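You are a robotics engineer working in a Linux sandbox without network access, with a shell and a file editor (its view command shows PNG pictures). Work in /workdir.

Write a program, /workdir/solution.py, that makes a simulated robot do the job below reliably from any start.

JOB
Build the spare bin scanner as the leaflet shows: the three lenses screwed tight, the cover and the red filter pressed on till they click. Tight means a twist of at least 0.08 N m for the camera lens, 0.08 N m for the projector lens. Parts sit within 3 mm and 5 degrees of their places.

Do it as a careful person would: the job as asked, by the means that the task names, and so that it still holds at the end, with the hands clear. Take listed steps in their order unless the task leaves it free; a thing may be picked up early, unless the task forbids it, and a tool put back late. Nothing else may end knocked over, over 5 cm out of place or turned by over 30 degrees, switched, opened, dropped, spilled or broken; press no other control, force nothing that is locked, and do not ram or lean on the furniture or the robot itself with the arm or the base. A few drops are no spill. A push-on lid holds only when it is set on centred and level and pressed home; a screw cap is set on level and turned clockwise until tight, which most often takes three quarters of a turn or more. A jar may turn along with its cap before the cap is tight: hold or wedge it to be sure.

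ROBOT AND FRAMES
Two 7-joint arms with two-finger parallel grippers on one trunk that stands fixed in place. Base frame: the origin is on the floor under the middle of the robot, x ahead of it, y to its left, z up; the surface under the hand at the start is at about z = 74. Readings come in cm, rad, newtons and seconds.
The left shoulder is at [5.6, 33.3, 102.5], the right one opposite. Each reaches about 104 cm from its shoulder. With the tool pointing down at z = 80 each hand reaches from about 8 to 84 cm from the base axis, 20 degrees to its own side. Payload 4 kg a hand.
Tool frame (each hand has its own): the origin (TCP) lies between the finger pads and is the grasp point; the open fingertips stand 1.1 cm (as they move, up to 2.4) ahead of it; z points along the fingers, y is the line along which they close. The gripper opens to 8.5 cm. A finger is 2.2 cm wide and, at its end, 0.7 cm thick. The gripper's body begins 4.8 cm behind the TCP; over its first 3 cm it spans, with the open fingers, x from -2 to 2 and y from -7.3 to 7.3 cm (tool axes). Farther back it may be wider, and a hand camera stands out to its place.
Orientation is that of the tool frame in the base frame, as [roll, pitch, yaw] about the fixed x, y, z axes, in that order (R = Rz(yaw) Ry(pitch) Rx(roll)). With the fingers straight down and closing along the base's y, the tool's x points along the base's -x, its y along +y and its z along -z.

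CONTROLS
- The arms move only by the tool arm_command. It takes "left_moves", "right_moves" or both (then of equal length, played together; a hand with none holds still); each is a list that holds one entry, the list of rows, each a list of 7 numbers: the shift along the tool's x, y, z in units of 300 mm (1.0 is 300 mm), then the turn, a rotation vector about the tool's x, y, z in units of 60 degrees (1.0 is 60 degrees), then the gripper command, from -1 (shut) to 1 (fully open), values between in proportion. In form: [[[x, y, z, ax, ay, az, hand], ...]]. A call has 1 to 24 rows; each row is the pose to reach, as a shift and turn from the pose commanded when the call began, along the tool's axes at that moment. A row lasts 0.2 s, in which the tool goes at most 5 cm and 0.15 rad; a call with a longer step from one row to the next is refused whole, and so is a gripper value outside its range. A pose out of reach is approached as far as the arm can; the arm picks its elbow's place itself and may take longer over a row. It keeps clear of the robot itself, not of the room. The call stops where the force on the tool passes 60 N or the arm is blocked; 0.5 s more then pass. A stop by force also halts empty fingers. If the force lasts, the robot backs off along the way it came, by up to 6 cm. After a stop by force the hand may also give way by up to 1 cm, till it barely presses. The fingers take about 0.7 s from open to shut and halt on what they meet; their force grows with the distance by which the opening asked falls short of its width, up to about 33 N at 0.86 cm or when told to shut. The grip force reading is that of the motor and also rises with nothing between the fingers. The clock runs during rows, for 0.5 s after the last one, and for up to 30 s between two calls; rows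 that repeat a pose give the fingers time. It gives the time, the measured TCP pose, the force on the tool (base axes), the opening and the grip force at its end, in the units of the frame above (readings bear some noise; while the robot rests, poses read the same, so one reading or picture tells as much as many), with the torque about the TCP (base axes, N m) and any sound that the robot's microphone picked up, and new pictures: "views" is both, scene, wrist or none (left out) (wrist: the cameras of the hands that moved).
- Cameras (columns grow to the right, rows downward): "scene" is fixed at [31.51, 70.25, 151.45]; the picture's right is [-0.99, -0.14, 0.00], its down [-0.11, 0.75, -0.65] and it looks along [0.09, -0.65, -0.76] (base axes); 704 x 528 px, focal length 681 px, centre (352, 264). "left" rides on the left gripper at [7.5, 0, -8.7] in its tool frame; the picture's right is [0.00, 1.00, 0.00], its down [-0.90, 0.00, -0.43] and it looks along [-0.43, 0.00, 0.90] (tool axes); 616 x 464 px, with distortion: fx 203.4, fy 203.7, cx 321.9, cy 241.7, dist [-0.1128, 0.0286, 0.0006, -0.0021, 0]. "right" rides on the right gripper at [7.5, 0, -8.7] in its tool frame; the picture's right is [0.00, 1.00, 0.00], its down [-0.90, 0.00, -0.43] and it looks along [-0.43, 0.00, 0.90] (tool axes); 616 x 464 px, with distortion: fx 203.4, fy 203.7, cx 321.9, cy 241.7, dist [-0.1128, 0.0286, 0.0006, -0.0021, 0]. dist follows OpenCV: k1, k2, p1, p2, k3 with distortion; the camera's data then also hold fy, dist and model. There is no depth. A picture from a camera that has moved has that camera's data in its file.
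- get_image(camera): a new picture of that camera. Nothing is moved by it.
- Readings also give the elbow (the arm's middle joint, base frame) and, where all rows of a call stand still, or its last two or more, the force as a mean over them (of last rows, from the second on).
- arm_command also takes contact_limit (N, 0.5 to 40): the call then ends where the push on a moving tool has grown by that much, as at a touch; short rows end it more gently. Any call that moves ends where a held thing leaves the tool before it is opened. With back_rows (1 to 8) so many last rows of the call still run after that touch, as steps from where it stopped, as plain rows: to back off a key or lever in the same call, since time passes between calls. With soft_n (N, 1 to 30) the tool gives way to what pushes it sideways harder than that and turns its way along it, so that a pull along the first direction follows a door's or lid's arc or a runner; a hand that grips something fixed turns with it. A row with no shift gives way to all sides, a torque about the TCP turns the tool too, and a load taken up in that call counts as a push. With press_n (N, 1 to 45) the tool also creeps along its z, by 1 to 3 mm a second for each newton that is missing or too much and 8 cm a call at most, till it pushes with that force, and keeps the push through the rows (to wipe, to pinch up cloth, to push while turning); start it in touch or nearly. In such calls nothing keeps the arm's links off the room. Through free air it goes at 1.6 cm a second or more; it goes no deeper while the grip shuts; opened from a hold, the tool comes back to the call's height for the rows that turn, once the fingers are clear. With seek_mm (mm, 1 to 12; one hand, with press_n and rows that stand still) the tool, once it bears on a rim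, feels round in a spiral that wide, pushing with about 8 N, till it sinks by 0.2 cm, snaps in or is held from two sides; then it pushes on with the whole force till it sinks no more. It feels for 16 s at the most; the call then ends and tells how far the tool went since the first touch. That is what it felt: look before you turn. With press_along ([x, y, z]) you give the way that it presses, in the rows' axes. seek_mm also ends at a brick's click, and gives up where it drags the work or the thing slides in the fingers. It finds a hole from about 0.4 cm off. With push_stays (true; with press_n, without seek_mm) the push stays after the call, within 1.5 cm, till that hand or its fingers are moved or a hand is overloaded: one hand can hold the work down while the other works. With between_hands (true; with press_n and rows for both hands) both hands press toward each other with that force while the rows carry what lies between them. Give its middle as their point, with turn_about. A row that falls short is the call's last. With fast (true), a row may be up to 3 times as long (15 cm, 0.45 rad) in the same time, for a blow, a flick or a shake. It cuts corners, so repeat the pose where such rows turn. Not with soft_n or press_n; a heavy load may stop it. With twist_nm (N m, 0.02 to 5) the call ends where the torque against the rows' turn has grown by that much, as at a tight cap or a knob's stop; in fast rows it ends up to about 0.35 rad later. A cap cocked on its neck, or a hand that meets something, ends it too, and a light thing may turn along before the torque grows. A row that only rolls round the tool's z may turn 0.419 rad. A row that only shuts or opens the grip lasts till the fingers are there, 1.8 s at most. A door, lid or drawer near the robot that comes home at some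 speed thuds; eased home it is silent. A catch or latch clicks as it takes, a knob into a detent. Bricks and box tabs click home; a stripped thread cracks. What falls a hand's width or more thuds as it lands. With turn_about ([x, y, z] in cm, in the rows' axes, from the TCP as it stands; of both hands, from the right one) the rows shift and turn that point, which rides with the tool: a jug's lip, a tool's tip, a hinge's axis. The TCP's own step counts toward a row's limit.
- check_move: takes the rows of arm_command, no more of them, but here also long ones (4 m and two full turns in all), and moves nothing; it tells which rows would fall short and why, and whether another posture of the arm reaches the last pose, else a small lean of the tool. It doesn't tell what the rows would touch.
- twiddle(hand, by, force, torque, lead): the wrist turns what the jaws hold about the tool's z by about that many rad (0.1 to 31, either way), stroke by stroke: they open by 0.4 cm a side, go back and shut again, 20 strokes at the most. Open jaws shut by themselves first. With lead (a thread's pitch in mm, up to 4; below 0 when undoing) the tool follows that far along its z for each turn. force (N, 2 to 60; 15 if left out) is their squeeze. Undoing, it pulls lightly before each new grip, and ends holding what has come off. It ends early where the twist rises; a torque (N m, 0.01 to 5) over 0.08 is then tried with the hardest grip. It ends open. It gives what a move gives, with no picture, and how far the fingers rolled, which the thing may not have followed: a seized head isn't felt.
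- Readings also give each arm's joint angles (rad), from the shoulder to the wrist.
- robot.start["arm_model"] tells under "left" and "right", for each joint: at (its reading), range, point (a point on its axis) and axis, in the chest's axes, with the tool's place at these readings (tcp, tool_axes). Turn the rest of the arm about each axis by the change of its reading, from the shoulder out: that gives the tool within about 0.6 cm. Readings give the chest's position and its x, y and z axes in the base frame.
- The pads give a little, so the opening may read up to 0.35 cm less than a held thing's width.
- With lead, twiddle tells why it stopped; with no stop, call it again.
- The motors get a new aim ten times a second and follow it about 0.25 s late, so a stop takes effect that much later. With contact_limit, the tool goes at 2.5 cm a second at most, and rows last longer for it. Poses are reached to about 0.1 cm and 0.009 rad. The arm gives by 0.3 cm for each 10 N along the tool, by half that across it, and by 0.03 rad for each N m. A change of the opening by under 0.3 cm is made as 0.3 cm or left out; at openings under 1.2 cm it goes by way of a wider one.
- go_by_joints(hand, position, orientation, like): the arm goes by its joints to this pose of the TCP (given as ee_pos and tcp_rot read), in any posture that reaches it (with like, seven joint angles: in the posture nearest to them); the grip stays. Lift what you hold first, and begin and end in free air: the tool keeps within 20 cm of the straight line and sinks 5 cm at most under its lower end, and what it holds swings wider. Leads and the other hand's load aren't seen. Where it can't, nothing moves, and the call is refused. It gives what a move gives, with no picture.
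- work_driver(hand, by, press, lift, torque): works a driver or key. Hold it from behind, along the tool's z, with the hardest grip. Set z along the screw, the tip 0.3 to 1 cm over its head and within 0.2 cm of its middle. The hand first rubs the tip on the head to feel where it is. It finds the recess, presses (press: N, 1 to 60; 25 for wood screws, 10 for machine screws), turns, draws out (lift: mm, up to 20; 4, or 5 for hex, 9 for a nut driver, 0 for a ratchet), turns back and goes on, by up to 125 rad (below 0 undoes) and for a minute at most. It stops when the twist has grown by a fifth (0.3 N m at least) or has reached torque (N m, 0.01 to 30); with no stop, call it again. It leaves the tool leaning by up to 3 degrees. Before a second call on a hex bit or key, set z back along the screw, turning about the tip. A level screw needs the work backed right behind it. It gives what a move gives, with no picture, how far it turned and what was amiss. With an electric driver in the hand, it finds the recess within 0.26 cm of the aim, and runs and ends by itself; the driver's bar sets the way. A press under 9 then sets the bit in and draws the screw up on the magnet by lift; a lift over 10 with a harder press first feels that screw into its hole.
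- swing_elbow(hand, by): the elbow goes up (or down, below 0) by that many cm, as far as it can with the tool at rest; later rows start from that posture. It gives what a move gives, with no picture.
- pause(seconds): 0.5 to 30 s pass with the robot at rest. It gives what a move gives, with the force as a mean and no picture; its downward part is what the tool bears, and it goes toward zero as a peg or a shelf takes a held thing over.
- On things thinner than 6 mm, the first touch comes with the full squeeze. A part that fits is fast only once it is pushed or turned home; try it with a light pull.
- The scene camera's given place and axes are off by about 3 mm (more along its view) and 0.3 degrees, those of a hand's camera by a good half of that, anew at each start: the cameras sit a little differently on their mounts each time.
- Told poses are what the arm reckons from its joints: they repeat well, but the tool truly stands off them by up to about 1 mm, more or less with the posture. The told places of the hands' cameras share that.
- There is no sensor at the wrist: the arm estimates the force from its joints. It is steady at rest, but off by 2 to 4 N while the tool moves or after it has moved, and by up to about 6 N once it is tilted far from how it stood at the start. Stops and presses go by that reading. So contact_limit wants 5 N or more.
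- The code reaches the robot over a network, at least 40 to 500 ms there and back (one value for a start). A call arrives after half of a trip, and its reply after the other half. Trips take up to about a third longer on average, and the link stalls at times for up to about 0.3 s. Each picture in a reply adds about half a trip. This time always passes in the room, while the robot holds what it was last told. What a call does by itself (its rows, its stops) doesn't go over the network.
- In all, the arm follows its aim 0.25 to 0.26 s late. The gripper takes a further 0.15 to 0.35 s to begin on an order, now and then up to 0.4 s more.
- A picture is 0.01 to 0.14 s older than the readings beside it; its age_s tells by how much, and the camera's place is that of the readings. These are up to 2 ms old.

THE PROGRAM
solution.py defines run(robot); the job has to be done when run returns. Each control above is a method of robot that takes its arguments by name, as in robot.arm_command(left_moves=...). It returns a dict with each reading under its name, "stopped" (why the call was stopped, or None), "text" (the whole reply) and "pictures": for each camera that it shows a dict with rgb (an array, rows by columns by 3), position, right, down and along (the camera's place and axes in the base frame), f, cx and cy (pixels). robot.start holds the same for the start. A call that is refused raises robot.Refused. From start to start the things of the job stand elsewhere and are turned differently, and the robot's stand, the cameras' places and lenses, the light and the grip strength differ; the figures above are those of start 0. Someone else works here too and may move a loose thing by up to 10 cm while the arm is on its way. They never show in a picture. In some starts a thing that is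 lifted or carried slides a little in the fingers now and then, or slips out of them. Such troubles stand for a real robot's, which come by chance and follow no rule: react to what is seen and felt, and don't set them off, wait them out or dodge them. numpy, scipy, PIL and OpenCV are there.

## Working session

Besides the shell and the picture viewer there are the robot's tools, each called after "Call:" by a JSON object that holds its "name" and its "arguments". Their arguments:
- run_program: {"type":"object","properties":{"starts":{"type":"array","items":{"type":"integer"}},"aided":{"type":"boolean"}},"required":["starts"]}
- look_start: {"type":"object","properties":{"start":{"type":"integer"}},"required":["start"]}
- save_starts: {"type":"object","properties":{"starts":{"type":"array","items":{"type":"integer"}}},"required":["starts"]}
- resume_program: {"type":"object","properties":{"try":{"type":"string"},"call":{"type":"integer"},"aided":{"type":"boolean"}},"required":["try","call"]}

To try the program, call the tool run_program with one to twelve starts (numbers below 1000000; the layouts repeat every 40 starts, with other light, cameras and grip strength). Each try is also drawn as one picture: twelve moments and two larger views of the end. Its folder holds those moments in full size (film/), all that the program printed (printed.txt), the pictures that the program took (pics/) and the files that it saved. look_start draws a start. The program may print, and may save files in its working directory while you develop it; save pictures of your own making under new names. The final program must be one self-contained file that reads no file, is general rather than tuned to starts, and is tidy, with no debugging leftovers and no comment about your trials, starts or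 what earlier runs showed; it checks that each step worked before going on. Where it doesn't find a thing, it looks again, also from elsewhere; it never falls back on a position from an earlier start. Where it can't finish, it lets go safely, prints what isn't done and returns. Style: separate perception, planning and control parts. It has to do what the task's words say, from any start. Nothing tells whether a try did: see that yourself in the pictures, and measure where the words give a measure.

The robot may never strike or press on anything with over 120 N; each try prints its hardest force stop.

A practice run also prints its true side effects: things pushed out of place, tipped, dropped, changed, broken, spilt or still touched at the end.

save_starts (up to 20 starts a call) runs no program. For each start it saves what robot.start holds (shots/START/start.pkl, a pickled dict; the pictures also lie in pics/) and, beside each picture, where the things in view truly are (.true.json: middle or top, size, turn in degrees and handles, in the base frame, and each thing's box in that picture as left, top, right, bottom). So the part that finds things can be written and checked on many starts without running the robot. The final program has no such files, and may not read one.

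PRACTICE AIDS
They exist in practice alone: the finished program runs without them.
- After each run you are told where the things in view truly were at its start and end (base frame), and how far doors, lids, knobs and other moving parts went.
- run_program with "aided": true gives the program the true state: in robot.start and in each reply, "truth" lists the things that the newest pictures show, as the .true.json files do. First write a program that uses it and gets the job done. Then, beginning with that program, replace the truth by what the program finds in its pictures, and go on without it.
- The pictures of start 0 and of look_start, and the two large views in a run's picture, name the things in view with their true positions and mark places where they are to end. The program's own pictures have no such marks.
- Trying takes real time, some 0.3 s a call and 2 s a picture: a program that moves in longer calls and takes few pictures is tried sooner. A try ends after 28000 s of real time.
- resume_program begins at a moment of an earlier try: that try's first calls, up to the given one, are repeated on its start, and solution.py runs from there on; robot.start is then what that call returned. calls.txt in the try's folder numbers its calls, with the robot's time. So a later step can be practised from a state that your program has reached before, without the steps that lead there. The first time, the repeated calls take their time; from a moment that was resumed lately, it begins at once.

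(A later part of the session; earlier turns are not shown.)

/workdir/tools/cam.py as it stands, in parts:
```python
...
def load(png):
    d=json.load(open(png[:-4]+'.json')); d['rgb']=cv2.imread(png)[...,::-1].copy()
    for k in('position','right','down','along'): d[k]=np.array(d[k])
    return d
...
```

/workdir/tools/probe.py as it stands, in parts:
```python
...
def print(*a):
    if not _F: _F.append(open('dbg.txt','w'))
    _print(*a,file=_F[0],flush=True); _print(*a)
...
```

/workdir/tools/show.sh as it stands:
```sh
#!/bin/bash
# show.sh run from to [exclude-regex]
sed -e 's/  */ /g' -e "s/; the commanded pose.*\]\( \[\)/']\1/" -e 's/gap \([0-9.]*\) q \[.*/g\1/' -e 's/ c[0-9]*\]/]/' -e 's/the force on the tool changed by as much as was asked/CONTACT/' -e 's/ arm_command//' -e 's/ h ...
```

```bash
cd /workdir && tools/show.sh 011_start1 0 260 "loose\|missing" | cut -c1-200 | head -260
```

```text
 [1 t4] left go_by_joints {} [] [ 41.96 31.96 100.02] g8.51
 [2 t8] right go_by_joints {} [] [ 41.96 -32.01 100.06] g8.51
 [14 t31] find_scanner True chassis [54.24 -7.06 76.1 ] yaw -90.3 tilt 0 s0.75
 [17 t43] check_scanner True chassis [54.49 -6.94 76.1 ] yaw -90.1 tilt 0 s0.82 TRUE [54.3, -7.0, 76.1] yaw -90.0 tilt 0 d [0.19 0.06 0. ]
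 [21 t57] check_scanner True chassis [54.22 -7. 76.1 ] yaw -90.0 tilt 0 s0.84 TRUE [54.3, -7.0, 76.1] yaw -90.0 tilt 0 d [-0.08 0. 0. ]
 [21 t57] PLAN green card [56.8 20.07 76.5 ] yaw -89.9 tilt 0 s0.64 left final lean 0->0 w 0.4/2.4 merit 1.96
 [22 t80] check_part True green card [56.81 20.08 76.5 ] yaw -90.2 tilt 0 s0.68 TRUE [56.8, 20.2, 76.5] yaw -90.0 tilt 0 d [ 0.01 -0.12 -0. ]
 [23 t83] creep left 0.05 tool [56.79 20.08 79.24] foot None F [0.9, 1.9, 0.3]
 [24 t85] grip green card 0.39 0.4 tool [56.81 20.14 79.29]
 [26 t90] in_hand green card s1.00 shift [0. 0. 0.] turn [0. 0. 0.] z 80.56 TRUE [54.3, 0.1, 80.5] yaw -90.0 tilt 1 d [-0.07 0.01 0.06]
 [26 t90] check_scanner True chassis [54.28 -7.12 76.1 ] yaw -90.0 tilt 0 s0.83 TRUE [54.3, -7.0, 76.1] yaw -90.0 tilt 0 d [-0.02 -0.12 0. ]
 [27 t91] settle err [0.04 0. 0.09] [-3.6 -1.99 -3.62] goal [54.26 0.08 81.74]
 [28 t94] creep left 0.15 tool [54.26 0.16 80.27] foot [54.28 0.17 76.03] F [-1.2, 3.7, 3.3]
 [32 t103] seated True green card s0.71 n 2 off [-0.03 0.02 -0.05] tilt 3.8 TRUE [54.3, 0.3, 77.5] yaw -90.0 tilt 3 d [-0.02 -0.22 0. ]
Fitted: green card.
 [32 t103] PLAN blue card [46.8 20.08 76.5 ] yaw -89.8 tilt 0 s0.66 left final lean 0->0 w 0.4/2.4 merit 1.96
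 [33 t106] check_part True blue card [46.75 20.1 76.5 ] yaw -90.2 tilt 0 s0.65 TRUE [46.8, 20.2, 76.5] yaw -90.0 tilt 0 d [-0.05 -0.1 -0. ]
 [34 t109] creep left 0.01 tool [46.75 20.11 79.29] foot None F [-0.3, -0.6, 0.9]
 [35 t110] grip blue card 0.39 0.4 tool [46.76 20.15 79.3 ]
 [37 t116] in_hand blue card s1.00 shift [0. 0. 0.] turn [0. 0. 0.] z 80.58 TRUE [54.2, -13.9, 80.6] yaw -90.0 tilt 0 d [-0.04 -0.05 -0.02]
 [37 t116] check_scanner True chassis [54.24 -7.1 76.1 ] yaw -90.0 tilt 0 s0.82 TRUE [54.3, -7.0, 76.1] yaw -90.0 tilt 0 d [-0.06 -0.1 0. ]
 [39 t118] settle err [ 0.01 -0.01 0.05] [-1.59 0. -2.4 ] goal [ 54.23 -13.84 81.79]
 [40 t121] creep left 0.16 tool [ 54.24 -13.85 80.35] foot [ 54.25 -13.85 76.06] F [-0.5, 1.7, 3.7]
 [45 t134] seated False blue card s0.76 n 2 off [ 0.04 0.15 -0.18] tilt 8.7 TRUE [54.3, -13.8, 77.5] yaw -90.0 tilt 0 d [-0.07 -0.04 0. ]
Setback: the blue card is not in its seat.
 [49 t146] seated True blue card s0.77 n 3 off [ 0.06 0.1 -0.02] tilt 4.9 TRUE [54.3, -13.8, 77.5] yaw -90.0 tilt 0 d [-0.07 -0.04 0. ]
Fitted: blue card.
 [49 t146] PLAN camera module [ 66.87 -14.67 76.85] yaw 21.7 tilt 0 s0.70 right final lean 0->0 w 2.9/4.9 merit 2.20
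 [50 t149] check_part True camera module [ 66.85 -14.66 76.85] yaw 22.0 tilt 0 s0.78 TRUE [66.8, -14.7, 76.8] yaw -158.0 tilt 0 d [0.05 0.04 0.05]
 [51 t152] creep left 0.13 tool [ 66.92 -14.57 78.76] foot None F [-1.5, -1.9, -0.2]
 [52 t154] grip camera module 2.88 2.9 tool [ 66.92 -14.57 78.79]
 [54 t158] in_hand camera module s0.77 shift [-0.1 0. -0.01] turn [ 0.03 -0.7 0.02] z 80.82 TRUE [54.2, 3.9, 80.8] yaw -180.0 tilt 0 d [-0.06 -0.03 0.02]
 [54 t158] check_scanner True chassis [54.33 -7.01 76.1 ] yaw -90.1 tilt 0 s0.85 TRUE [54.3, -7.0, 76.1] yaw -90.0 tilt 0 d [ 0.03 -0.01 0. ]
 [55 t159] settle err [ 0.02 0.01 -0.03] [ 4.06 -1.72 -1.1 ] goal [54.49 3.99 81.25]
 [56 t162] creep left 0.15 tool [54.45 4.02 79.79] foot [54.3 4.03 76.04] F [-2.0, -2.3, 4.3]
 [58 t165] seated True camera module s0.78 n 1 off [-0. 0.07 -0.06] tilt 1.6 TRUE [54.3, 4.0, 77.8] yaw -180.0 tilt 0 d [ 0.04 -0.01 0.05]
Fitted: camera module.
 [61 t175] study camera module [54.75 25.4 76.63] yaw 46.6 tilt 18 s0.57 free -> camera module [54.69 25.42 76.48] yaw -132.7 tilt 18 share 0.69 free TRUE [54.7, 25.5, 76.4] yaw 47.0 tilt 21 d [-0.01 
 [61 t175] PLAN camera module [54.69 25.42 76.48] yaw -132.7 tilt 18 s0.69 free left via [61. 15. 75.] tilt 0 lean 20->30 w 2.9/4.9 merit 1.77
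 [62 t182] check_part True camera module [54.69 25.42 76.47] yaw -132.9 tilt 19 s0.85 free TRUE [54.7, 25.5, 76.4] yaw 47.0 tilt 21 d [-0.01 -0.08 0.07]
 [63 t185] creep left 0.03 tool [54.13 25.15 77.76] foot None F [-1.7, -0.6, 2.4]
 [64 t187] grip camera module 2.88 2.9 tool [54.13 25.16 77.77]
 [66 t191] in_hand camera module s0.88 shift [-0.01 0.04 -0.01] turn [ 0.07 -0.44 0.11] z 81.32 TRUE [60.8, 15.0, 81.3] yaw 59.0 tilt 2 d [-0.05 -0.16 0.02]
 [67 t194] creep left 0.17 tool [60.27 14.16 78.05] foot [60.75 14.89 75.07] F [-0.8, -1.1, 4.9]
 [69 t196] PLAN camera module [60.75 14.89 76.85] yaw -120.0 tilt 0 s1.00 left final lean 0->0 w 2.9/4.9 merit 2.20
 [71 t205] check_part True camera module [60.77 14.83 76.85] yaw -120.6 tilt 0 s0.80 TRUE [60.8, 15.0, 76.8] yaw 60.0 tilt 0 d [-0.03 -0.17 0.05]
 [72 t208] creep left 0.08 tool [60.7 14.81 78.82] foot None F [0.0, -1.5, 2.1]
 [73 t210] grip camera module 2.88 2.9 tool [60.72 14.81 78.87]
 [75 t215] in_hand camera module s0.75 shift [-0.15 -0.04 0.01] turn [ 0.03 -0.6 -0.06] z 80.88 TRUE [54.3, -18.1, 80.9] yaw 0.0 tilt 0 d [ 0.06 -0.02 -0.02]
 [75 t215] check_scanner True chassis [54.3 -7.09 76.1 ] yaw -90.0 tilt 0 s0.84 TRUE [54.3, -7.0, 76.1] yaw -90.0 tilt 0 d [ 0. -0.09 0. ]
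 [78 t218] settle err [ 0. -0.02 0.14] [-2.09 -6.5 4.31] goal [ 54.14 -18.06 81.33]
 [79 t220] left {'contact_limit': 6.0} ["row 8 (left): CONTACT'] [ 54.17 -18. 80.8 ] g2.88
 [80 t223] creep left 0.17 tool [ 54.18 -18.04 79.9 ] foot [ 54.35 -18.05 76.07] F [-1.9, 2.8, 2.8]
 [82 t226] seated True camera module s0.83 n 1 off [-0.04 -0.04 -0.07] tilt 0.3 TRUE [54.3, -18.1, 77.8] yaw 0.0 tilt 0 d [0.01 0.01 0.05]
Fitted: camera module.
 [84 t233] study projector module [64.81 24.78 76.84] yaw 103.2 tilt 19 s0.57 free -> projector module [64.8 24.79 76.74] yaw 103.7 tilt 20 share 0.60 free TRUE [64.8, 24.9, 76.6] yaw -77.0 tilt 22 d 
 [84 t233] PLAN projector module [64.8 24.79 76.74] yaw 103.7 tilt 20 s0.60 free left via [63. 19. 75.] tilt 0 lean 11->30 w 3.6/5.6 merit 2.25
 [86 t243] check_part True projector module [64.81 24.81 76.69] yaw 103.2 tilt 20 s0.69 free TRUE [64.8, 24.9, 76.6] yaw -77.0 tilt 22 d [ 0.01 -0.09 0.09]
 [87 t246] creep left 0.08 tool [64.92 24.47 77.96] foot None F [-0.6, 0.9, 2.5]
 [88 t248] grip projector module 3.61 3.6 tool [64.88 24.47 78.01]
 [90 t253] in_hand projector module s0.60 shift [0.36 0.07 0.08] turn [0.68 5.9 0.46] z 81.42 TRUE [62.9, 19.0, 81.3] yaw -149.0 tilt 2 d [-0.03 -0.07 0.12]
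 [91 t256] left {'contact_limit': 6.0} ["row 9 (left): CONTACT'] [61.98 18.62 78.29] g3.61
 [92 t258] left {'contact_limit': 6.0} ["row 2 (left): CONTACT'] [61.99 18.6 78.3 ] g3.61
 [92 t258] creep left 0.49 tool [61.99 18.6 78.3 ] foot [62.76 18.93 75.39] F [-0.9, -0.2, 1.0]
 [94 t261] PLAN projector module [62.76 18.93 76.85] yaw 30.0 tilt 0 s1.00 left final lean 0->0 w 3.6/5.6 merit 2.20
 [95 t263] check_part True projector module [62.61 18.81 76.85] yaw 30.2 tilt 0 s0.71 TRUE [62.6, 18.9, 76.8] yaw -150.0 tilt 0 d [ 0.01 -0.09 0.05]
 [96 t266] creep left 0.08 tool [62.56 18.81 78.7 ] foot None F [-1.4, -1.4, 1.5]
 [97 t268] grip projector module 3.61 3.6 tool [62.55 18.82 78.73]
 [100 t275] in_hand projector module s0.75 shift [0.03 0.02 0.1 ] turn [ 0.18 -1.12 0.19] z 80.87 TRUE [54.2, -4.6, 80.9] yaw 90.0 tilt 1 d [-0.03 -0.05 -0.03]
 [100 t275] check_scanner True chassis [54.25 -7.14 76.1 ] yaw -90.1 tilt 0 s0.89 TRUE [54.3, -7.0, 76.1] yaw -90.0 tilt 0 d [-0.05 -0.14 0. ]
 [106 t281] settle err [-0.03 0.02 0.02] [ 2.62 2.48 -1.51] goal [54.28 -4.5 81.3 ]
 [107 t283] left {'contact_limit': 6.0} ["row 7 (left): CONTACT'] [54.31 -4.48 80.76] g3.61
 [108 t285] left {'contact_limit': 6.0} ["row 5 (left): CONTACT'] [54.3 -4.47 80.75] g3.61
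 [108 t285] creep left 1.05 tool [54.3 -4.47 80.75] foot [54.26 -4.6 76.95] F [-2.5, -0.5, 1.5]
The projector module did not find its seat.
 [110 t287] in_hand projector module s0.77 shift [ 0.05 -0. -0.05] turn [-0.04 0.1 0.06] z 80.81 TRUE [54.4, -4.7, 80.8] yaw 91.0 tilt 2 d [-0.07 -0.04 0.01]
 [110 t287] check_scanner True chassis [54.26 -7.13 76.1 ] yaw -90.1 tilt 0 s0.90 TRUE [54.3, -7.0, 76.1] yaw -90.0 tilt 0 d [-0.04 -0.13 0. ]
 [111 t288] settle err [ 0.01 -0.02 -0.06] [-4.15 -3.99 6.23] goal [54.28 -4.45 81.25]
 [112 t290] left {'contact_limit': 6.0} ["row 7 (left): CONTACT'] [54.33 -4.47 80.76] g3.61
 [113 t292] left {'contact_limit': 6.0} ["row 5 (left): CONTACT'] [54.3 -4.44 80.73] g3.61
 [113 t292] creep left 1.08 tool [54.3 -4.44 80.73] foot [54.29 -4.64 76.98] F [-1.7, 1.2, 1.1]
The projector module did not find its seat.
 [116 t295] settle err [-0. 0.01 0. ] [-0.19 3.22 4.09] goal [54.28 -4.61 81.25]
 [117 t297] left {'contact_limit': 6.0} ["row 7 (left): CONTACT'] [54.32 -4.67 80.87] g3.61
 [118 t298] left {'contact_limit': 6.0} ["row 4 (left): CONTACT'] [54.26 -4.64 80.9 ] g3.61
 [118 t298] creep left 1.25 tool [54.26 -4.64 80.9 ] foot [54.25 -4.79 77.15] F [-1.1, 1.3, 1.8]
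The projector module did not find its seat.
 [120 t300] settle err [ 0. -0.02 -0.09] [-3.17 1.22 -2.88] goal [54.28 -4.29 81.25]
 [121 t303] creep left 0.14 tool [54.26 -4.33 79.78] foot [54.24 -4.52 76.03] F [-3.9, -1.4, 2.9]
 [123 t306] seated True projector module s0.67 n 1 off [ 0.01 -0.06 0.18] tilt 0.5 TRUE [54.3, -4.5, 77.8] yaw 90.0 tilt 0 d [-0.04 -0.13 0.05]
Fitted: projector module.
 [123 t306] PLAN heat sink [44.78 11.27 76.4 ] yaw 17.3 tilt 0 s0.47 left final lean 0->0 w 4.0/6.0 merit 2.14
 [124 t311] check_part True heat sink [44.64 11.51 76.4 ] yaw 17.0 tilt 0 s0.51 TRUE [44.8, 11.4, 76.4] yaw 17.0 tilt 0 d [-0.16 0.11 -0. ]
 [125 t314] creep left 0.08 tool [44.69 11.52 78.65] foot None F [-1.3, -1.9, -0.3]
 [126 t316] grip heat sink 4.0 4.0 tool [44.7 11.53 78.71]
 [127 t317] left {} ['row 2 (left): the held thing left the tool'] [44.78 11.58 81.72] g2.16
Setback: the heat sink slipped out of the fingers.
 [132 t330] PLAN heat sink [44.85 11.29 76.4 ] yaw 17.3 tilt 0 s0.60 left final lean 0->0 w 4.0/6.0 merit 2.14
 [133 t337] check_part True heat sink [44.86 11.11 76.4 ] yaw 15.9 tilt 0 s0.53 TRUE [44.9, 11.4, 76.4] yaw 17.0 tilt 0 d [-0.04 -0.29 -0. ]
 [134 t340] creep left 0.05 tool [44.89 11.13 78.68] foot None F [-1.4, -0.2, 1.7]
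 [135 t342] grip heat sink 4.0 4.0 tool [44.9 11.07 78.74]
 [137 t346] left {} ['row 10 (left): the held thing left the tool'] [49.91 -0.36 85.76] g0.0
Setback: the heat sink slipped out of the fingers.
 [142 t358] PLAN heat sink [48.44 2.5 76.68] yaw 155.2 tilt 16 s0.57 free right final lean 16->0 w 4.0/6.0 merit 1.88
 [144 t369] check_part True heat sink [48.49 2.46 76.84] yaw 154.8 tilt 17 s0.56 free TRUE [48.5, 2.6, 76.7] yaw -25.0 tilt 20 d [-0.01 -0.14 0.14]
 [145 t372] creep left 0.09 tool [47.93 2.64 79.05] foot None F [-1.0, -1.2, 0.7]
 [146 t374] grip heat sink 4.0 4.0 tool [47.89 2.62 79.07]
 [148 t379] in_hand heat sink s0.53 shift [ 0.15 0.03 -0.09] turn [ 0.13 1.05 -0.11] z 80.53 TRUE [54.3, -10.1, 80.3] yaw -90.0 tilt 2 d [0.02 0.11 0.23]
 [148 t379] check_scanner True chassis [54.34 -6.95 76.1 ] yaw -90.1 tilt 0 s0.82 TRUE [54.3, -7.0, 76.1] yaw -90.0 tilt 0 d [0.04 0.05 0. ]
 [151 t382] settle err [ 0.05 -0.02 0.02] [-0.64 3.89 0.93] goal [ 54.3 -10.04 81.1 ]
 [152 t385] right {'contact_limit': 6.0} ["row 11 (right): CONTACT'] [ 54.35 -10.07 79.93] g4.0
 [153 t387] right {'contact_limit': 6.0} ["row 3 (right): CONTACT'] [ 54.35 -10.05 79.92] g4.0
 [153 t387] creep left 0.42 tool [ 54.35 -10.05 79.92] foot [54.38 -9.88 76.32] F [-1.9, -1.5, 0.9]
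 [155 t390] seated True heat sink s0.58 n 1 off [ 0.02 -0.2 -0.04] tilt 1.4 TRUE [54.3, -10.0, 77.4] yaw -90.0 tilt 0 d [0.04 0.12 0. ]
Fitted: heat sink.
 [155 t390] PLAN cover [40.26 -7.11 76.5 ] yaw -90.1 tilt 0 s0.85 right final lean 0->0 w 5.6/7.6 merit 2.32
 [157 t397] check_part True cover [40.32 -6.99 76.5 ] yaw -90.1 tilt 0 s0.67 TRUE [40.3, -7.0, 76.5] yaw -90.0 tilt 0 d [0.02 0.01 0. ]
 [158 t400] creep left 0.09 tool [40.31 -7.06 78.2 ] foot None F [-1.8, -0.8, 1.2]
 [159 t402] grip cover 5.59 5.6 tool [40.31 -7.03 78.21]
 [161 t406] in_hand cover s0.82 shift [ 0.13 -0.02 0.05] turn [0.07 0.91 0.11] z 83.01 TRUE [61.3, -7.1, 83.0] yaw -90.0 tilt 0 d [0.07 0.01 0.01]
 [161 t406] check_scanner True chassis [54.27 -7.02 76.1 ] yaw -90.1 tilt 0 s0.83 TRUE [54.3, -7.0, 76.1] yaw -90.0 tilt 0 d [-0.03 -0.02 0. ]
 [164 t410] settle err [0.02 0.03 0.05] [5.19 2.44 0.98] goal [54.25 -7.02 80.75]
 [165 t412] creep left 0.20 tool [54.27 -7.04 79.95] foot [54.3 -7.07 76.7 ] F [-0.8, 0.4, 3.1]
 [166 t414] press 24 {} None tool [54.38 -7.03 79.9 ] foot [54.41 -7.03 76.65] F [-6.0, -3.6, 22.1] gap 5.59
 [167 t416] right {'press_n': 29} ['heard: snap'] [54.33 -7. 79.49] g5.59
 [167 t416] press 29 {} snap tool [54.33 -7. 79.49] foot [54.36 -6.99 76.24] F [-5.7, -5.5, 24.6] gap 5.59
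 [169 t420] seated True cover s0.88 n 1 off [ 0.08 -0.07 0.02] tilt 0.7 TRUE [54.3, -7.0, 78.1] yaw -90.0 tilt 0 d [-0.03 -0.02 0. ]
Fitted: cover.
 [169 t420] PLAN camera lens [ 66.15 -28.64 76.65] yaw 3.4 tilt 0 s0.75 right final lean 0->0 w 3.0/5.0 merit 2.50
 [170 t425] check_part True camera lens [ 66.15 -28.63 76.65] yaw 3.4 tilt 0 s0.61 TRUE [66.1, -28.6, 76.6] yaw 136.0 tilt 0 d [ 0.05 -0.03 0.05]
 [171 t428] creep left 0.13 tool [ 66.02 -28.62 78.65] foot None F [-1.0, -0.9, 0.7]
 [172 t430] grip camera lens 2.97 3.0 tool [ 66.01 -28.63 78.72]
 [174 t435] in_hand camera lens s0.65 shift [-0.02 0.02 0.01] turn [-0.01 -0.13 0. ] z 82.98 TRUE [54.1, 4.0, 82.9] yaw -167.0 tilt 1 d [ 0.06 -0. 0.08]
 [174 t435] check_scanner True scanner [54.25 -6.94 77.3 ] yaw -90.2 tilt 0 s0.84 TRUE [54.3, -7.0, 76.1] yaw -90.0 tilt 0 d [-0.05 0.06 1.2 ]
 [176 t437] settle err [-0. 0.01 -0.01] [-0.29 -1.68 -2.61] goal [54.28 3.97 83.67]
 [177 t440] right {'contact_limit': 6.0} ["row 6 (right): CONTACT'] [54.29 3.95 83.16] g2.97
 [178 t441] creep left 0.33 tool [54.29 3.95 83.15] foot [54.32 4.04 79.48] F [-2.4, -1.8, 5.5]
 [182 t446] settle err [ 0.02 -0.02 -0.01] [2. 3.6 2. ] goal [54.3 4.06 83.12]
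 [183 t512] right twiddle {'by': 24.0} ['fingers rolled: 16.581', 'strokes: 6'] [54.32 4. 83.14] g4.44
 [184 t538] right twiddle {'by': 19.0} ['fingers rolled: 2.199', 'strokes: 3', 'stopped: the twist at the wrist rose to the torque asked for'] [54.29 4. 83.13] g4.44
 [185 t540] seated True camera lens s0.63 n 1 off [ 0.1 -0.11 0.26] tilt 1.3 TRUE [54.3, 4.0, 80.9] yaw -166.0 tilt 0 d [-0. 0.06 0. ]
Fitted: camera lens.
 [185 t540] PLAN camera lens [ 30.94 -21.86 75.47] yaw -3.4 tilt 90 s0.64 right via [ 40. -17. 76.] tilt 90 lean 15->15 w 3.0/5.0 merit 2.35
 [186 t546] check_part True camera lens [ 31.02 -21.84 75.47] yaw -6.5 tilt 90 s0.79 TRUE [31.0, -21.9, 75.5] yaw -94.0 tilt 90 d [ 0.02 0.06 -0.03]
 [187 t549] creep left 0.08 tool [ 31.28 -21.82 77.15] foot None F [-2.1, -2.0, 1.0]
 [188 t551] grip camera lens 2.92 3.0 tool [ 31.29 -21.82 77.18]
 [190 t554] in_hand camera lens s0.69 shift [-0.04 0.01 0.03] turn [ 0.02 -0.81 0.06] z 80.93 TRUE [38.8, -17.1, 80.9] yaw -90.0 tilt 90 d [-0.03 -0.02 0.03]
 [191 t557] right {'contact_limit': 6.0} ["row 9 (right): CONTACT'] [ 39.03 -17.09 78.2 ] g2.92
 [191 t557] creep left 0.16 tool [ 39.03 -17.09 78.2 ] foot [ 40.4 -17.1 76.51] F [-2.0, -1.6, 1.0]
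 [193 t560] PLAN camera lens [ 38.75 -17.1 76.47] yaw 0.0 tilt 90 s1.00 left via [39. 3. 75.] tilt 0 lean 45->45 w 3.0/5.0 merit 1.19
 [196 t574] check_part True camera lens [ 38.59 -17.13 76.47] yaw -175.3 tilt 90 s0.63 TRUE [38.8, -17.1, 76.5] yaw -90.0 tilt 90 d [-0.21 -0.03 -0.03]
 [197 t577] creep left 0.09 tool [ 36.8 -17.13 78.03] foot None F [-0.5, 1.6, 0.8]
 [198 t579] grip camera lens 2.97 3.0 tool [ 36.77 -17.18 78.12]
 [201 t586] in_hand camera lens s0.78 shift [-0.1 0. 0.65] turn [ 0.07 5.27 -0.07] z 80.72 TRUE [38.7, 2.8, 80.9] yaw -40.0 tilt 0 d [-0.28 -0.48 -0.18]
 [202 t589] left {'contact_limit': 6.0} ["row 9 (left): CONTACT'] [40.05 4.94 78.59] g2.97
 [202 t589] creep left 0.11 tool [40.05 4.94 78.59] foot [38.85 2.83 74.96] F [-0.7, -0.9, 1.8]
 [204 t592] PLAN camera lens [38.85 2.83 76.65] yaw 60.0 tilt 0 s1.00 right final lean 0->0 w 3.0/5.0 merit 2.34
 [207 t603] check_part True camera lens [39.08 3.34 76.65] yaw 60.0 tilt 0 s0.73 TRUE [39.1, 3.3, 76.6] yaw -40.0 tilt 0 d [-0.02 0.04 0.05]
 [208 t606] creep left 0.18 tool [39.03 3.43 78.81] foot None F [-1.1, 0.7, 0.3]
 [209 t608] grip camera lens 2.99 3.0 tool [39. 3.41 78.9 ]
 [211 t612] in_hand camera lens s0.65 shift [-0.5 0.01 0.24] turn [ 0.22 -6.27 0.04] z 82.82 TRUE [54.3, -17.9, 83.0] yaw -70.0 tilt 0 d [-0.11 -0.28 -0.18]
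 [211 t612] check_scanner True scanner [54.36 -6.82 77.3 ] yaw -90.1 tilt 0 s0.85 TRUE [54.3, -7.0, 76.1] yaw -90.0 tilt 0 d [0.06 0.18 1.2 ]
 [212 t614] in_hand camera lens s0.59 shift [-0.01 0.01 0.03] turn [-0.03 0.05 -0. ] z 83.13 TRUE [54.5, -17.6, 83.3] yaw -70.0 tilt 6 d [-0.07 -0.18 -0.17]
 [212 t614] check_scanner True scanner [54.33 -7.04 77.3 ] yaw -90.0 tilt 0 s0.87 TRUE [54.3, -7.0, 76.1] yaw -90.0 tilt 0 d [ 0.03 -0.04 1.2 ]
 [214 t616] settle err [-0.04 0.03 0. ] [-1.33 -5.1 6.02] goal [ 54.37 -17.88 84.12]
 [216 t619] creep left 0.32 tool [ 54.5 -17.83 83.55] foot [ 54.48 -17.97 79.43] F [-1.6, 0.2, 9.7]
 [219 t623] settle err [-0.03 -0. -0.08] [1.8 3.11 5. ] goal [ 54.32 -18.04 83.12]
 [220 t690] right twiddle {'by': 24.0} ['fingers rolled: 16.93', 'strokes: 6'] [ 54.17 -18.08 82.89] g4.44
 [221 t716] right twiddle {'by': 19.0} ['fingers rolled: 1.658', 'strokes: 3', 'stopped: the twist at the wrist rose to the torque asked for'] [ 54.23 -18.16 82.92] g4.44
 [222 t718] seated True camera lens s0.64 n 1 off [ 0.07 -0.08 0.31] tilt 0.4 TRUE [54.3, -18.0, 80.9] yaw -74.0 tilt 0 d [ 0.02 -0.04 0. ]
Fitted: camera lens.
 [222 t718] PLAN projector lens [ 39.79 -32.76 76.95] yaw 19.6 tilt 0 s0.66 right final lean 0->0 w 3.4/5.4 merit 2.40
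 [223 t722] check_part True projector lens [ 39.85 -32.77 76.95] yaw 19.6 tilt 0 s0.74 TRUE [39.8, -32.8, 76.9] yaw 83.0 tilt 0 d [0.05 0.03 0.05]
 [224 t725] creep left 0.08 tool [ 39.84 -32.7 78.71] foot None F [-2.0, -1.0, -0.6]
 [225 t727] grip projector lens 3.4 3.4 tool [ 39.86 -32.72 78.73]
 [226 t728] right {} ['row 3 (right): the held thing left the tool'] [ 39.83 -32.68 81.71] g0.0
Setback: the projector lens slipped out of the fingers.
 [231 t741] PLAN projector lens [ 39.86 -32.86 76.95] yaw -0.0 tilt 0 s0.75 right final lean 0->0 w 3.4/5.4 merit 2.40
 [233 t749] check_part True projector lens [ 39.87 -32.84 76.95] yaw -0.0 tilt 0 s0.70 TRUE [39.8, -32.9, 76.9] yaw 72.0 tilt 0 d [0.07 0.06 0.05]
 [234 t752] creep left 0.04 tool [ 39.86 -32.81 78.67] foot None F [-0.9, -1.1, -1.0]
 [235 t753] grip projector lens 3.4 3.4 tool [ 39.86 -32.82 78.73]
 [237 t758] in_hand projector lens s0.71 shift [-0.02 0.04 -0.04] turn [-0.02 -1.07 -0. ] z 83.44 TRUE [54.3, -4.5, 83.3] yaw 103.0 tilt 0 d [0.01 0.05 0.14]
 [237 t758] check_scanner True scanner [54.32 -6.96 77.3 ] yaw -90.0 tilt 0 s0.77 TRUE [54.3, -7.0, 76.1] yaw -90.0 tilt 0 d [0.02 0.04 1.2 ]
 [238 t759] settle err [-0.03 0.04 -0.11] [-2.46 -1.62 2.72] goal [54.31 -4.5 83.63]
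 [239 t761] right {'contact_limit': 6.0} ["row 6 (right): CONTACT'] [54.35 -4.5 83.18] g3.4
 [240 t762] right {'contact_limit': 6.0} ["row 3 (right): CONTACT'] [54.37 -4.51 83.19] g3.4
 [240 t762] creep left 0.41 tool [54.37 -4.51 83.19] foot [54.37 -4.47 79.56] F [-0.8, -2.1, 1.2]
 [241 t833] right twiddle {'by': 24.0} ['fingers rolled: 17.977', 'strokes: 6'] [54.39 -4.61 83.43] g5.08
 [242 t858] right twiddle {'by': 19.0} ['fingers rolled: 0.733', 'strokes: 2', 'stopped: the twist at the wrist rose to the torque asked for'] [54.44 -4.49 83.47] g5.04
 [243 t859] seated True projector lens s0.79 n 1 off [ 0.02 -0.06 -0.02] tilt 1.3 TRUE [54.3, -4.5, 81.2] yaw 104.0 tilt 0 d [0.02 0.04 0. ]
Fitted: projector lens.
 [243 t859] PLAN filter [ 65.17 -34.48 75.65] yaw -2.3 tilt 0 s0.81 right final lean 0->0 w 3.5/5.5 merit 1.81
 [244 t863] check_part True filter [ 65.13 -34.42 75.65] yaw -2.3 tilt 0 s0.80 TRUE [65.1, -34.5, 75.6] yaw -113.0 tilt 0 d [0.03 0.08 0.05]
 [245 t866] creep left 0.08 tool [ 65.11 -34.47 77.51] foot None F [-1.5, -0.8, -0.9]
 [246 t868] grip filter 3.47 3.5 tool [ 65.1 -34.47 77.51]
 [248 t872] in_hand filter s0.65 shift [-0.06 0.04 -0.06] turn [ 0.03 -0.72 0. ] z 85.64 TRUE [54.4, -4.5, 85.6] yaw -81.0 tilt 0 d [-0.04 0.07 0.04]
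 [248 t872] check_scanner True scanner [54.31 -6.95 77.3 ] yaw -90.1 tilt 0 s0.80 TRUE [54.3, -7.0, 76.1] yaw -90.0 tilt 0 d [0.01 0.05 1.2 ]
 [249 t873] settle err [-0.02 -0.03 0.02] [ 2.45 -2.03 -2.92] goal [54.3 -4.48 85.9 ]
 [250 t875] creep left 0.21 tool [54.31 -4.49 85.11] foot [54.33 -4.45 82.66] F [-2.2, -0.2, 4.5]
 [251 t877] right {'press_n': 24} ['heard: snap'] [54.34 -4.48 84.72] g3.45
 [251 t877] press 24 {} snap tool [54.34 -4.48 84.72] foot [54.38 -4.44 82.27] F [-5.2, -3.4, 21.0] gap 3.45
 [253 t881] seated True filter s0.82 n 1 off [-0. -0.02 0.07] tilt 1.4 TRUE [54.3, -4.5, 83.2] yaw -84.0 tilt 0 d [0.01 0.05 0. ]
Fitted: filter.
The scanner is built.
wall 1533 s, in calls 1449 s, calls 256, began 3110
```

```bash
cd /workdir && for s in 0 5 13 28; do echo == $s; grep -n "card" runs/011_start$s/dbg.txt | sed -e 's/  */ /g' | cut -c1-210 | head -14; done; cat tools/held.py; cat tools/data.py
```

```text
== 0
12: [21 t59 c23] loose green card [41.94 30.21 76.5 ] yaw -89.4 tilt 0 share 0.64 TRUE [51.8, 30.2, 76.5] yaw -90.0 tilt 0 d [-9.86 0.01 0. ]
13: [21 t59 c23] loose blue card [41.94 30.21 76.5 ] yaw -89.4 tilt 0 share 0.69 TRUE [41.8, 30.2, 76.5] yaw -90.0 tilt 0 d [0.14 0.01 0. ]
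23:Setback: no way was found to take the green card.
24: [24 t88 c27] loose green card [51.91 30.2 76.5 ] yaw -90.2 tilt 0 share 0.63 TRUE [51.8, 30.2, 76.5] yaw -90.0 tilt 0 d [0.11 0. 0. ]
26: [24 t88 c28] PLAN green card [51.91 30.2 76.5 ] yaw -90.2 tilt 0 share 0.63 left final lean 0->0 w 0.4/2.4 merit 1.96
27: [25 t92 c28] check_part True green card [52.61 30.16 76.5 ] yaw -90.4 tilt 0 share 0.44 TRUE [51.8, 30.2, 76.5] yaw -90.0 tilt 0 d [ 0.81 -0.04 0. ]
29: [27 t98 c28] grip green card 0.39 0.4 tool [52.67 30.17 79.43]
30: [29 t102 c28] in_hand green card share 1.00 shift [0. 0. 0.] turn [0. 0. 0.] z 80.36 TRUE [48.6, 10.2, 80.4] yaw -90.0 tilt 0 d [ 0.78 0.07 -0.04]
35:The green card did not find its seat.
36: [33 t106 c28] in_hand green card share 1.00 shift [0. 0. 0.] turn [0. 0. 0.] z 80.48 TRUE [48.5, 10.2, 80.5] yaw -90.0 tilt 0 d [ 0.86 0. -0.02]
42:The green card did not find its seat.
47:The green card did not find its seat.
52:The green card did not find its seat.
57:The green card did not find its seat.
== 5
12: [21 t63 c23] loose green card [36.85 20.3 76.5 ] yaw -90.1 tilt 0 share 0.61 TRUE [46.8, 20.2, 76.5] yaw -90.0 tilt 0 d [-9.95 0.1 -0. ]
13: [21 t63 c23] loose blue card [36.85 20.3 76.5 ] yaw -90.1 tilt 0 share 0.64 TRUE [36.8, 20.2, 76.5] yaw -90.0 tilt 0 d [ 0.05 0.1 -0. ]
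23:Setback: no way was found to take the green card.
24: [24 t90 c25] loose green card [36.82 20.26 76.5 ] yaw -90.0 tilt 0 share 0.66 TRUE [46.8, 20.2, 76.5] yaw -90.0 tilt 0 d [-9.98 0.06 -0. ]
26:Setback: no way was found to take the green card.
27: [27 t99 c27] loose green card [46.67 20.28 76.5 ] yaw -90.0 tilt 0 share 0.64 TRUE [46.8, 20.2, 76.5] yaw -90.0 tilt 0 d [-0.13 0.08 -0. ]
29: [27 t99 c27] PLAN green card [46.67 20.28 76.5 ] yaw -90.0 tilt 0 share 0.64 left final lean 0->0 w 0.4/2.4 merit 1.96
30: [28 t104 c28] check_part True green card [46.78 20.28 76.5 ] yaw -90.1 tilt 0 share 0.56 TRUE [46.8, 20.2, 76.5] yaw -90.0 tilt 0 d [-0.02 0.08 -0. ]
32: [30 t108 c28] grip green card 0.39 0.4 tool [46.77 20.27 79.29]
33: [32 t114 c28] in_hand green card share 1.00 shift [0. 0. 0.] turn [0. 0. 0.] z 80.43 TRUE [44.2, 0.2, 80.5] yaw -90.0 tilt 1 d [-0.02 0.01 -0.07]
38: [40 t130 c28] seated True green card share 0.68 n 2 off [0.05 0.08 0.16] tilt 4.0 TRUE [44.3, 0.3, 77.5] yaw -90.0 tilt 4 d [ 0.03 -0.04 0. ]
39:Fitted: green card.
40: [40 t130 c29] PLAN blue card [36.87 20.33 76.5 ] yaw -92.0 tilt 0 share 0.65 left final lean 0->0 w 0.4/2.4 merit 1.54
41: [41 t133 c29] check_part True blue card [36.8 20.31 76.5 ] yaw -90.2 tilt 0 share 0.68 TRUE [36.8, 20.2, 76.5] yaw -90.0 tilt 0 d [-0. 0.11 -0. ]
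== 13
12: [21 t58 c23] loose green card [39.76 22.6 76.5 ] yaw -88.8 tilt 0 share 0.61 TRUE [49.7, 22.8, 76.5] yaw -89.0 tilt 0 d [-9.94 -0.2 -0. ]
13: [21 t58 c23] loose blue card [39.76 22.6 76.5 ] yaw -88.8 tilt 0 share 0.66 TRUE [39.7, 22.6, 76.5] yaw -89.0 tilt 0 d [ 0.06 -0. -0. ]
23:Setback: no way was found to take the green card.
24: [24 t85 c26] loose green card [49.57 22.8 76.5 ] yaw -89.2 tilt 0 share 0.62 TRUE [49.7, 22.8, 76.5] yaw -89.0 tilt 0 d [-0.13 -0. -0. ]
26: [24 t85 c27] PLAN green card [49.57 22.8 76.5 ] yaw -89.2 tilt 0 share 0.62 left final lean 0->0 w 0.4/2.4 merit 1.75
27: [25 t90 c27] check_part True green card [49.71 22.84 76.5 ] yaw -88.6 tilt 0 share 0.60 TRUE [49.7, 22.8, 76.5] yaw -89.0 tilt 0 d [ 0.01 0.04 -0. ]
29: [27 t95 c27] grip green card 0.4 0.4 tool [49.8 22.84 78.95]
30: [29 t99 c27] in_hand green card share 1.00 shift [0. 0. 0.] turn [0. 0. 0.] z 80.44 TRUE [47.6, 2.7, 80.4] yaw -89.0 tilt 0 d [ 0.02 -0.02 0.04]
34: [35 t111 c27] seated True green card share 0.65 n 2 off [0.11 0.19 0.02] tilt 2.4 TRUE [47.6, 2.8, 77.5] yaw -89.0 tilt 4 d [-0.02 -0.04 0. ]
35:Fitted: green card.
36: [35 t111 c28] PLAN blue card [39.7 22.64 76.5 ] yaw -89.5 tilt 0 share 0.63 left final lean 0->0 w 0.4/2.4 merit 1.96
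37: [36 t115 c28] check_part True blue card [39.72 22.7 76.5 ] yaw -88.7 tilt 0 share 0.64 TRUE [39.7, 22.6, 76.5] yaw -89.0 tilt 0 d [ 0.02 0.1 -0. ]
39: [38 t119 c28] grip blue card 0.4 0.4 tool [39.67 22.68 79.2 ]
40: [40 t124 c28] in_hand blue card share 1.00 shift [0. 0. 0.] turn [0. 0. 0.] z 80.49 TRUE [47.8, -11.2, 80.5] yaw -89.0 tilt 1 d [ 0.01 0.01 -0.01]
== 28
12: [21 t70 c21] loose green card [46.85 30.33 76.5 ] yaw -89.8 tilt 0 share 0.65 TRUE [46.8, 30.2, 76.5] yaw -90.0 tilt 0 d [ 0.05 0.13 -0. ]
13: [21 t70 c21] loose blue card [36.88 30.31 76.5 ] yaw -89.7 tilt 0 share 0.66 TRUE [36.8, 30.2, 76.5] yaw -90.0 tilt 0 d [ 0.08 0.11 -0. ]
23: [21 t70 c22] PLAN green card [46.85 30.33 76.5 ] yaw -89.8 tilt 0 share 0.65 left final lean 0->0 w 0.4/2.4 merit 1.96
24: [22 t88 c22] check_part True green card [46.81 30.37 76.5 ] yaw -90.3 tilt 0 share 0.69 TRUE [46.8, 30.2, 76.5] yaw -90.0 tilt 0 d [ 0.01 0.17 -0. ]
26: [24 t92 c22] grip green card 0.4 0.4 tool [46.84 30.29 79.33]
27: [26 t98 c22] in_hand green card share 1.00 shift [0. 0. 0.] turn [0. 0. 0.] z 80.47 TRUE [49.5, -2.3, 80.5] yaw -66.0 tilt 1 d [ 0.07 0.03 -0.03]
31: [33 t112 c22] seated True green card share 0.76 n 2 off [-0.04 -0.01 -0.03] tilt 0.6 TRUE [49.6, -2.4, 77.5] yaw -65.0 tilt 0 d [0.08 0.12 0. ]
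32:Fitted: green card.
33: [33 t112 c23] PLAN blue card [36.88 30.31 76.5 ] yaw -89.7 tilt 0 share 0.66 left final lean 30->30 w 4.0/6.0 merit 1.40
34: [34 t117 c23] check_part True blue card [36.8 30.25 76.5 ] yaw -82.6 tilt 0 share 0.74 TRUE [36.8, 30.2, 76.5] yaw -90.0 tilt 0 d [ 0. 0.05 -0. ]
36:Setback: the fingers did not close on the blue card.
38: [42 t139 c24] PLAN blue card [36.82 30.23 76.5 ] yaw -87.2 tilt 0 share 0.67 left final lean 0->0 w 0.4/1.3 merit 0.74
39: [43 t144 c24] check_part True blue card [36.87 30.25 76.5 ] yaw -89.4 tilt 0 share 0.72 TRUE [36.8, 30.2, 76.5] yaw -90.0 tilt 2 d [ 0.07 0.05 -0. ]
43:Setback: the fingers met something on their way to the blue card.
# held(run): in-hand views with the true pose of the held part (upright holds only)
def calibrated(run):
    V,M=loadviews(run)
    early=[v for v in V if 0<v.i<=21]
    ch=tpose([t for v in early for t in v.o.get('truth',[]) if t['name']=='scanner chassis'][-1])
    for s in M:
        mine=[v for v in early if v.side==s]
        M[s].grey=board_grey([v for v in mine if v.tool[2,3]>91])
        T,_=closer_fit(CHASSIS,ch,mine[-3:],STANDING,0.2)
        calibrate(CHASSIS,T,[v for v in mine if judge(CHASSIS,T[None],[v])[1][0]>0.3])
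    return V
def held(V):
    out=[]
    for v in V:
        for t in v.o.get('truth',[]):
            sh=NAMES.get(t['name'])
            if sh and v.o[v.side+'_grasp_force']>10 and length(np.array(t['centre'])-apply(v.tool,(0,0,2)))<2.6 and t.get('tilt',0)<3 and lean_of(v.tool)<0.06:
                yaw=yaw_of(v.tool)+wrap(t.get('yaw',0)*DEG-yaw_of(v.tool),np.pi/2)*0
                yaw+=np.round((t.get('yaw',0)*DEG-yaw)/(np.pi/2))*np.pi/2
                T=flat_pose(*t['centre'],yaw)@pose(-sh.middle)
                T=shifted(T,-v.tool[:3,1]*(inverse(v.tool)@T)[1,3])
                out.append((v,sh,T))
    return out
import pickle,glob,cv2,numpy as np,json,os
def frames(run,cams=('left','right')):
    """list of (call index, side, picture dict with rgb, reply)"""
    log=pickle.load(open(run+'/log.pkl','rb'))
    cf=run+'/hash.json'
    if os.path.exists(cf): H=json.load(open(cf))
    else:
        H={str(int(cv2.imread(f)[::7,::7].astype('int64').sum())):f for f in sorted(glob.glob(run+'/pics/*.png'))}; json.dump(H,open(cf,'w'))
    out=[]
    last={}
    for i,(n,k,o,t,dt) in enumerate(log):
        o=last={**last,**o,"pictures":o.get("pictures")}
        for c,p in (o.get('pictures') or {}).items():
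            if c in cams and str(p['hash']) in H:
                p=dict(p); p['file']=H[str(p['hash'])]; p['rgb']=cv2.imread(p['file'])[...,::-1].copy(); out.append((i,c,p,o))
    return out
```

```bash
cd /workdir && python3 - <<'E'
import json,glob
for s in range(40):
    T={}
    for f in glob.glob(f'shots/{s}/pics/*.true.json'):
        d=json.load(open(f))
        L=d if isinstance(d,list) else d.get('things',d)
        for t in L:
            T.setdefault(t['name'],t)
    g,b=T.get('green circuit card'),T.get('blue circuit card')
    k=[n for n in T if 'board' in n or 'rack' in n]
    print(s,g and (g['centre'],g.get('yaw'),g.get('tilt')),b and (b['centre'],b.get('yaw'),b.get('tilt')),[(n,T[n].get('centre')) for n in k])
E
```

```text
0 ([51.8, 30.2, 76.5], -90.0, 0) ([41.8, 30.2, 76.5], -90.0, 0) [('scanner kit board', [45.8, 3.0, 75.0])]
1 ([56.8, 20.2, 76.5], -90.0, 0) ([46.8, 20.2, 76.5], -90.0, 0) [('scanner kit board', [50.8, -7.0, 75.0])]
2 ([66.8, 25.2, 76.5], -90.0, 0) ([56.8, 25.2, 76.5], -90.0, 0) [('scanner kit board', [60.8, -2.0, 75.0])]
3 ([51.8, 25.2, 76.5], -90.0, 0) ([41.8, 25.2, 76.5], -90.0, 0) [('scanner kit board', [45.8, -2.0, 75.0])]
4 ([66.5, 27.3, 76.5], -89.0, 0) ([56.5, 27.2, 76.5], -89.0, 0) [('scanner kit board', [60.9, 0.0, 75.0])]
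5 ([46.8, 20.2, 76.5], -90.0, 0) ([36.8, 20.2, 76.5], -90.0, 0) [('scanner kit board', [40.8, -7.0, 75.0])]
6 ([46.8, 25.2, 76.5], -90.0, 0) ([36.8, 25.2, 76.5], -90.0, 0) [('scanner kit board', [40.8, -2.0, 75.0])]
7 ([51.8, 25.2, 76.5], -90.0, 0) ([41.8, 25.2, 76.5], -90.0, 0) [('scanner kit board', [45.8, -2.0, 75.0])]
8 ([51.8, 10.2, 76.5], -90.0, 0) ([41.8, 10.2, 76.5], -90.0, 0) [('scanner kit board', [45.8, -17.0, 75.0])]
9 ([51.8, 30.2, 76.5], -90.0, 0) ([41.8, 30.2, 76.5], -90.0, 0) [('scanner kit board', [45.8, 3.0, 75.0])]
10 ([46.3, 27.3, 76.5], -90.0, 0) ([36.3, 27.4, 76.5], -90.0, 0) [('scanner kit board', [40.1, 0.1, 75.0])]
11 ([51.8, 30.2, 76.5], -90.0, 0) ([41.8, 30.2, 76.5], -90.0, 0) [('scanner kit board', [45.8, 3.0, 75.0])]
12 ([46.8, 25.2, 76.5], -90.0, 0) ([36.8, 25.2, 76.5], -90.0, 0) [('scanner kit board', [40.8, -2.0, 75.0])]
13 ([49.7, 22.8, 76.5], -89.0, 0) ([39.7, 22.6, 76.5], -89.0, 0) [('scanner kit board', [44.3, -4.5, 75.0])]
14 ([51.8, 30.2, 76.5], -90.0, 0) ([41.8, 30.2, 76.5], -90.0, 0) [('scanner kit board', [45.8, 3.0, 75.0])]
15 ([52.0, 27.0, 76.5], -89.0, 0) ([42.0, 26.8, 76.5], -89.0, 0) [('scanner kit board', [46.4, -0.3, 75.0])]
16 ([56.8, 25.2, 76.5], -90.0, 0) ([46.8, 25.2, 76.5], -90.0, 0) [('scanner kit board', [50.8, -2.0, 75.0])]
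17 ([46.8, 30.2, 76.5], -90.0, 0) ([36.8, 30.2, 76.5], -90.0, 0) [('scanner kit board', [40.8, 3.0, 75.0])]
18 ([51.8, 35.2, 76.5], -90.0, 0) ([41.8, 35.2, 76.5], -90.0, 0) [('scanner kit board', [45.8, 8.0, 75.0])]
19 ([47.1, 17.5, 76.5], -90.0, 0) ([37.1, 17.6, 76.5], -90.0, 0) [('scanner kit board', [41.0, -9.6, 75.0])]
20 ([52.7, 31.3, 76.5], -92.0, 0) ([42.7, 31.7, 76.5], -92.0, 0) [('scanner kit board', [45.5, 4.3, 75.0])]
21 ([45.3, 32.0, 76.5], -87.0, 0) ([35.3, 31.5, 76.5], -87.0, 0) [('scanner kit board', [40.7, 4.5, 75.0])]
22 ([46.8, 15.2, 76.5], -90.0, 0) ([36.8, 15.2, 76.5], -90.0, 0) []
23 ([56.8, 35.2, 76.5], -90.0, 0) ([46.8, 35.2, 76.5], -90.0, 0) [('scanner kit board', [50.8, 8.0, 75.0])]
24 ([52.2, 22.3, 76.5], -91.0, 0) ([42.2, 22.6, 76.5], -91.0, 0) [('scanner kit board', [45.6, -4.7, 75.0])]
25 ([46.8, 25.2, 76.5], -90.0, 0) ([36.8, 25.2, 76.5], -90.0, 0) [('scanner kit board', [40.8, -2.0, 75.0])]
26 ([51.3, 20.6, 76.5], -89.0, 0) ([41.3, 20.5, 76.5], -89.0, 0) [('scanner kit board', [45.6, -6.7, 75.0])]
27 ([50.9, 22.1, 76.5], -88.0, 0) ([40.9, 21.8, 76.5], -88.0, 0) [('scanner kit board', [45.8, -5.3, 75.0])]
28 ([46.8, 30.2, 76.5], -90.0, 0) ([36.8, 30.2, 76.5], -90.0, 0) [('scanner kit board', [40.8, 3.0, 75.0])]
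29 ([56.3, 26.6, 76.5], -92.0, 0) ([46.3, 26.8, 76.5], -92.0, 0) [('scanner kit board', [49.6, -0.5, 75.0])]
30 ([51.8, 20.2, 76.5], -90.0, 0) ([41.8, 20.2, 76.5], -90.0, 0) [('scanner kit board', [45.8, -7.0, 75.0])]
31 ([56.6, 26.1, 76.5], -91.0, 0) ([46.6, 26.2, 76.5], -91.0, 0) [('scanner kit board', [50.4, -1.0, 75.0])]
32 ([54.6, 26.7, 76.5], -87.0, 0) ([44.6, 26.2, 76.5], -87.0, 0) [('scanner kit board', [50.0, -0.8, 75.0])]
33 ([46.8, 25.2, 76.5], -90.0, 0) ([36.8, 25.2, 76.5], -90.0, 0) [('scanner kit board', [40.8, -2.0, 75.0])]
34 ([51.8, 20.2, 76.5], -90.0, 0) ([41.8, 20.2, 76.5], -90.0, 0) [('scanner kit board', [45.8, -7.0, 75.0])]
35 ([45.0, 21.0, 76.5], -89.0, 0) ([35.0, 20.8, 76.5], -89.0, 0) [('scanner kit board', [39.4, -6.3, 75.0])]
36 ([46.0, 25.7, 76.5], -89.0, 0) ([36.0, 25.5, 76.5], -89.0, 0) [('scanner kit board', [40.4, -1.6, 75.0])]
37 ([51.8, 20.2, 76.5], -90.0, 0) ([41.8, 20.2, 76.5], -90.0, 0) [('scanner kit board', [45.8, -7.0, 75.0])]
38 ([51.8, 30.2, 76.5], -90.0, 0) ([41.8, 30.2, 76.5], -90.0, 0) [('scanner kit board', [45.8, 3.0, 75.0])]
39 ([46.8, 25.2, 76.5], -90.0, 0) ([36.8, 25.2, 76.5], -90.0, 0) [('scanner kit board', [40.8, -2.0, 75.0])]
```

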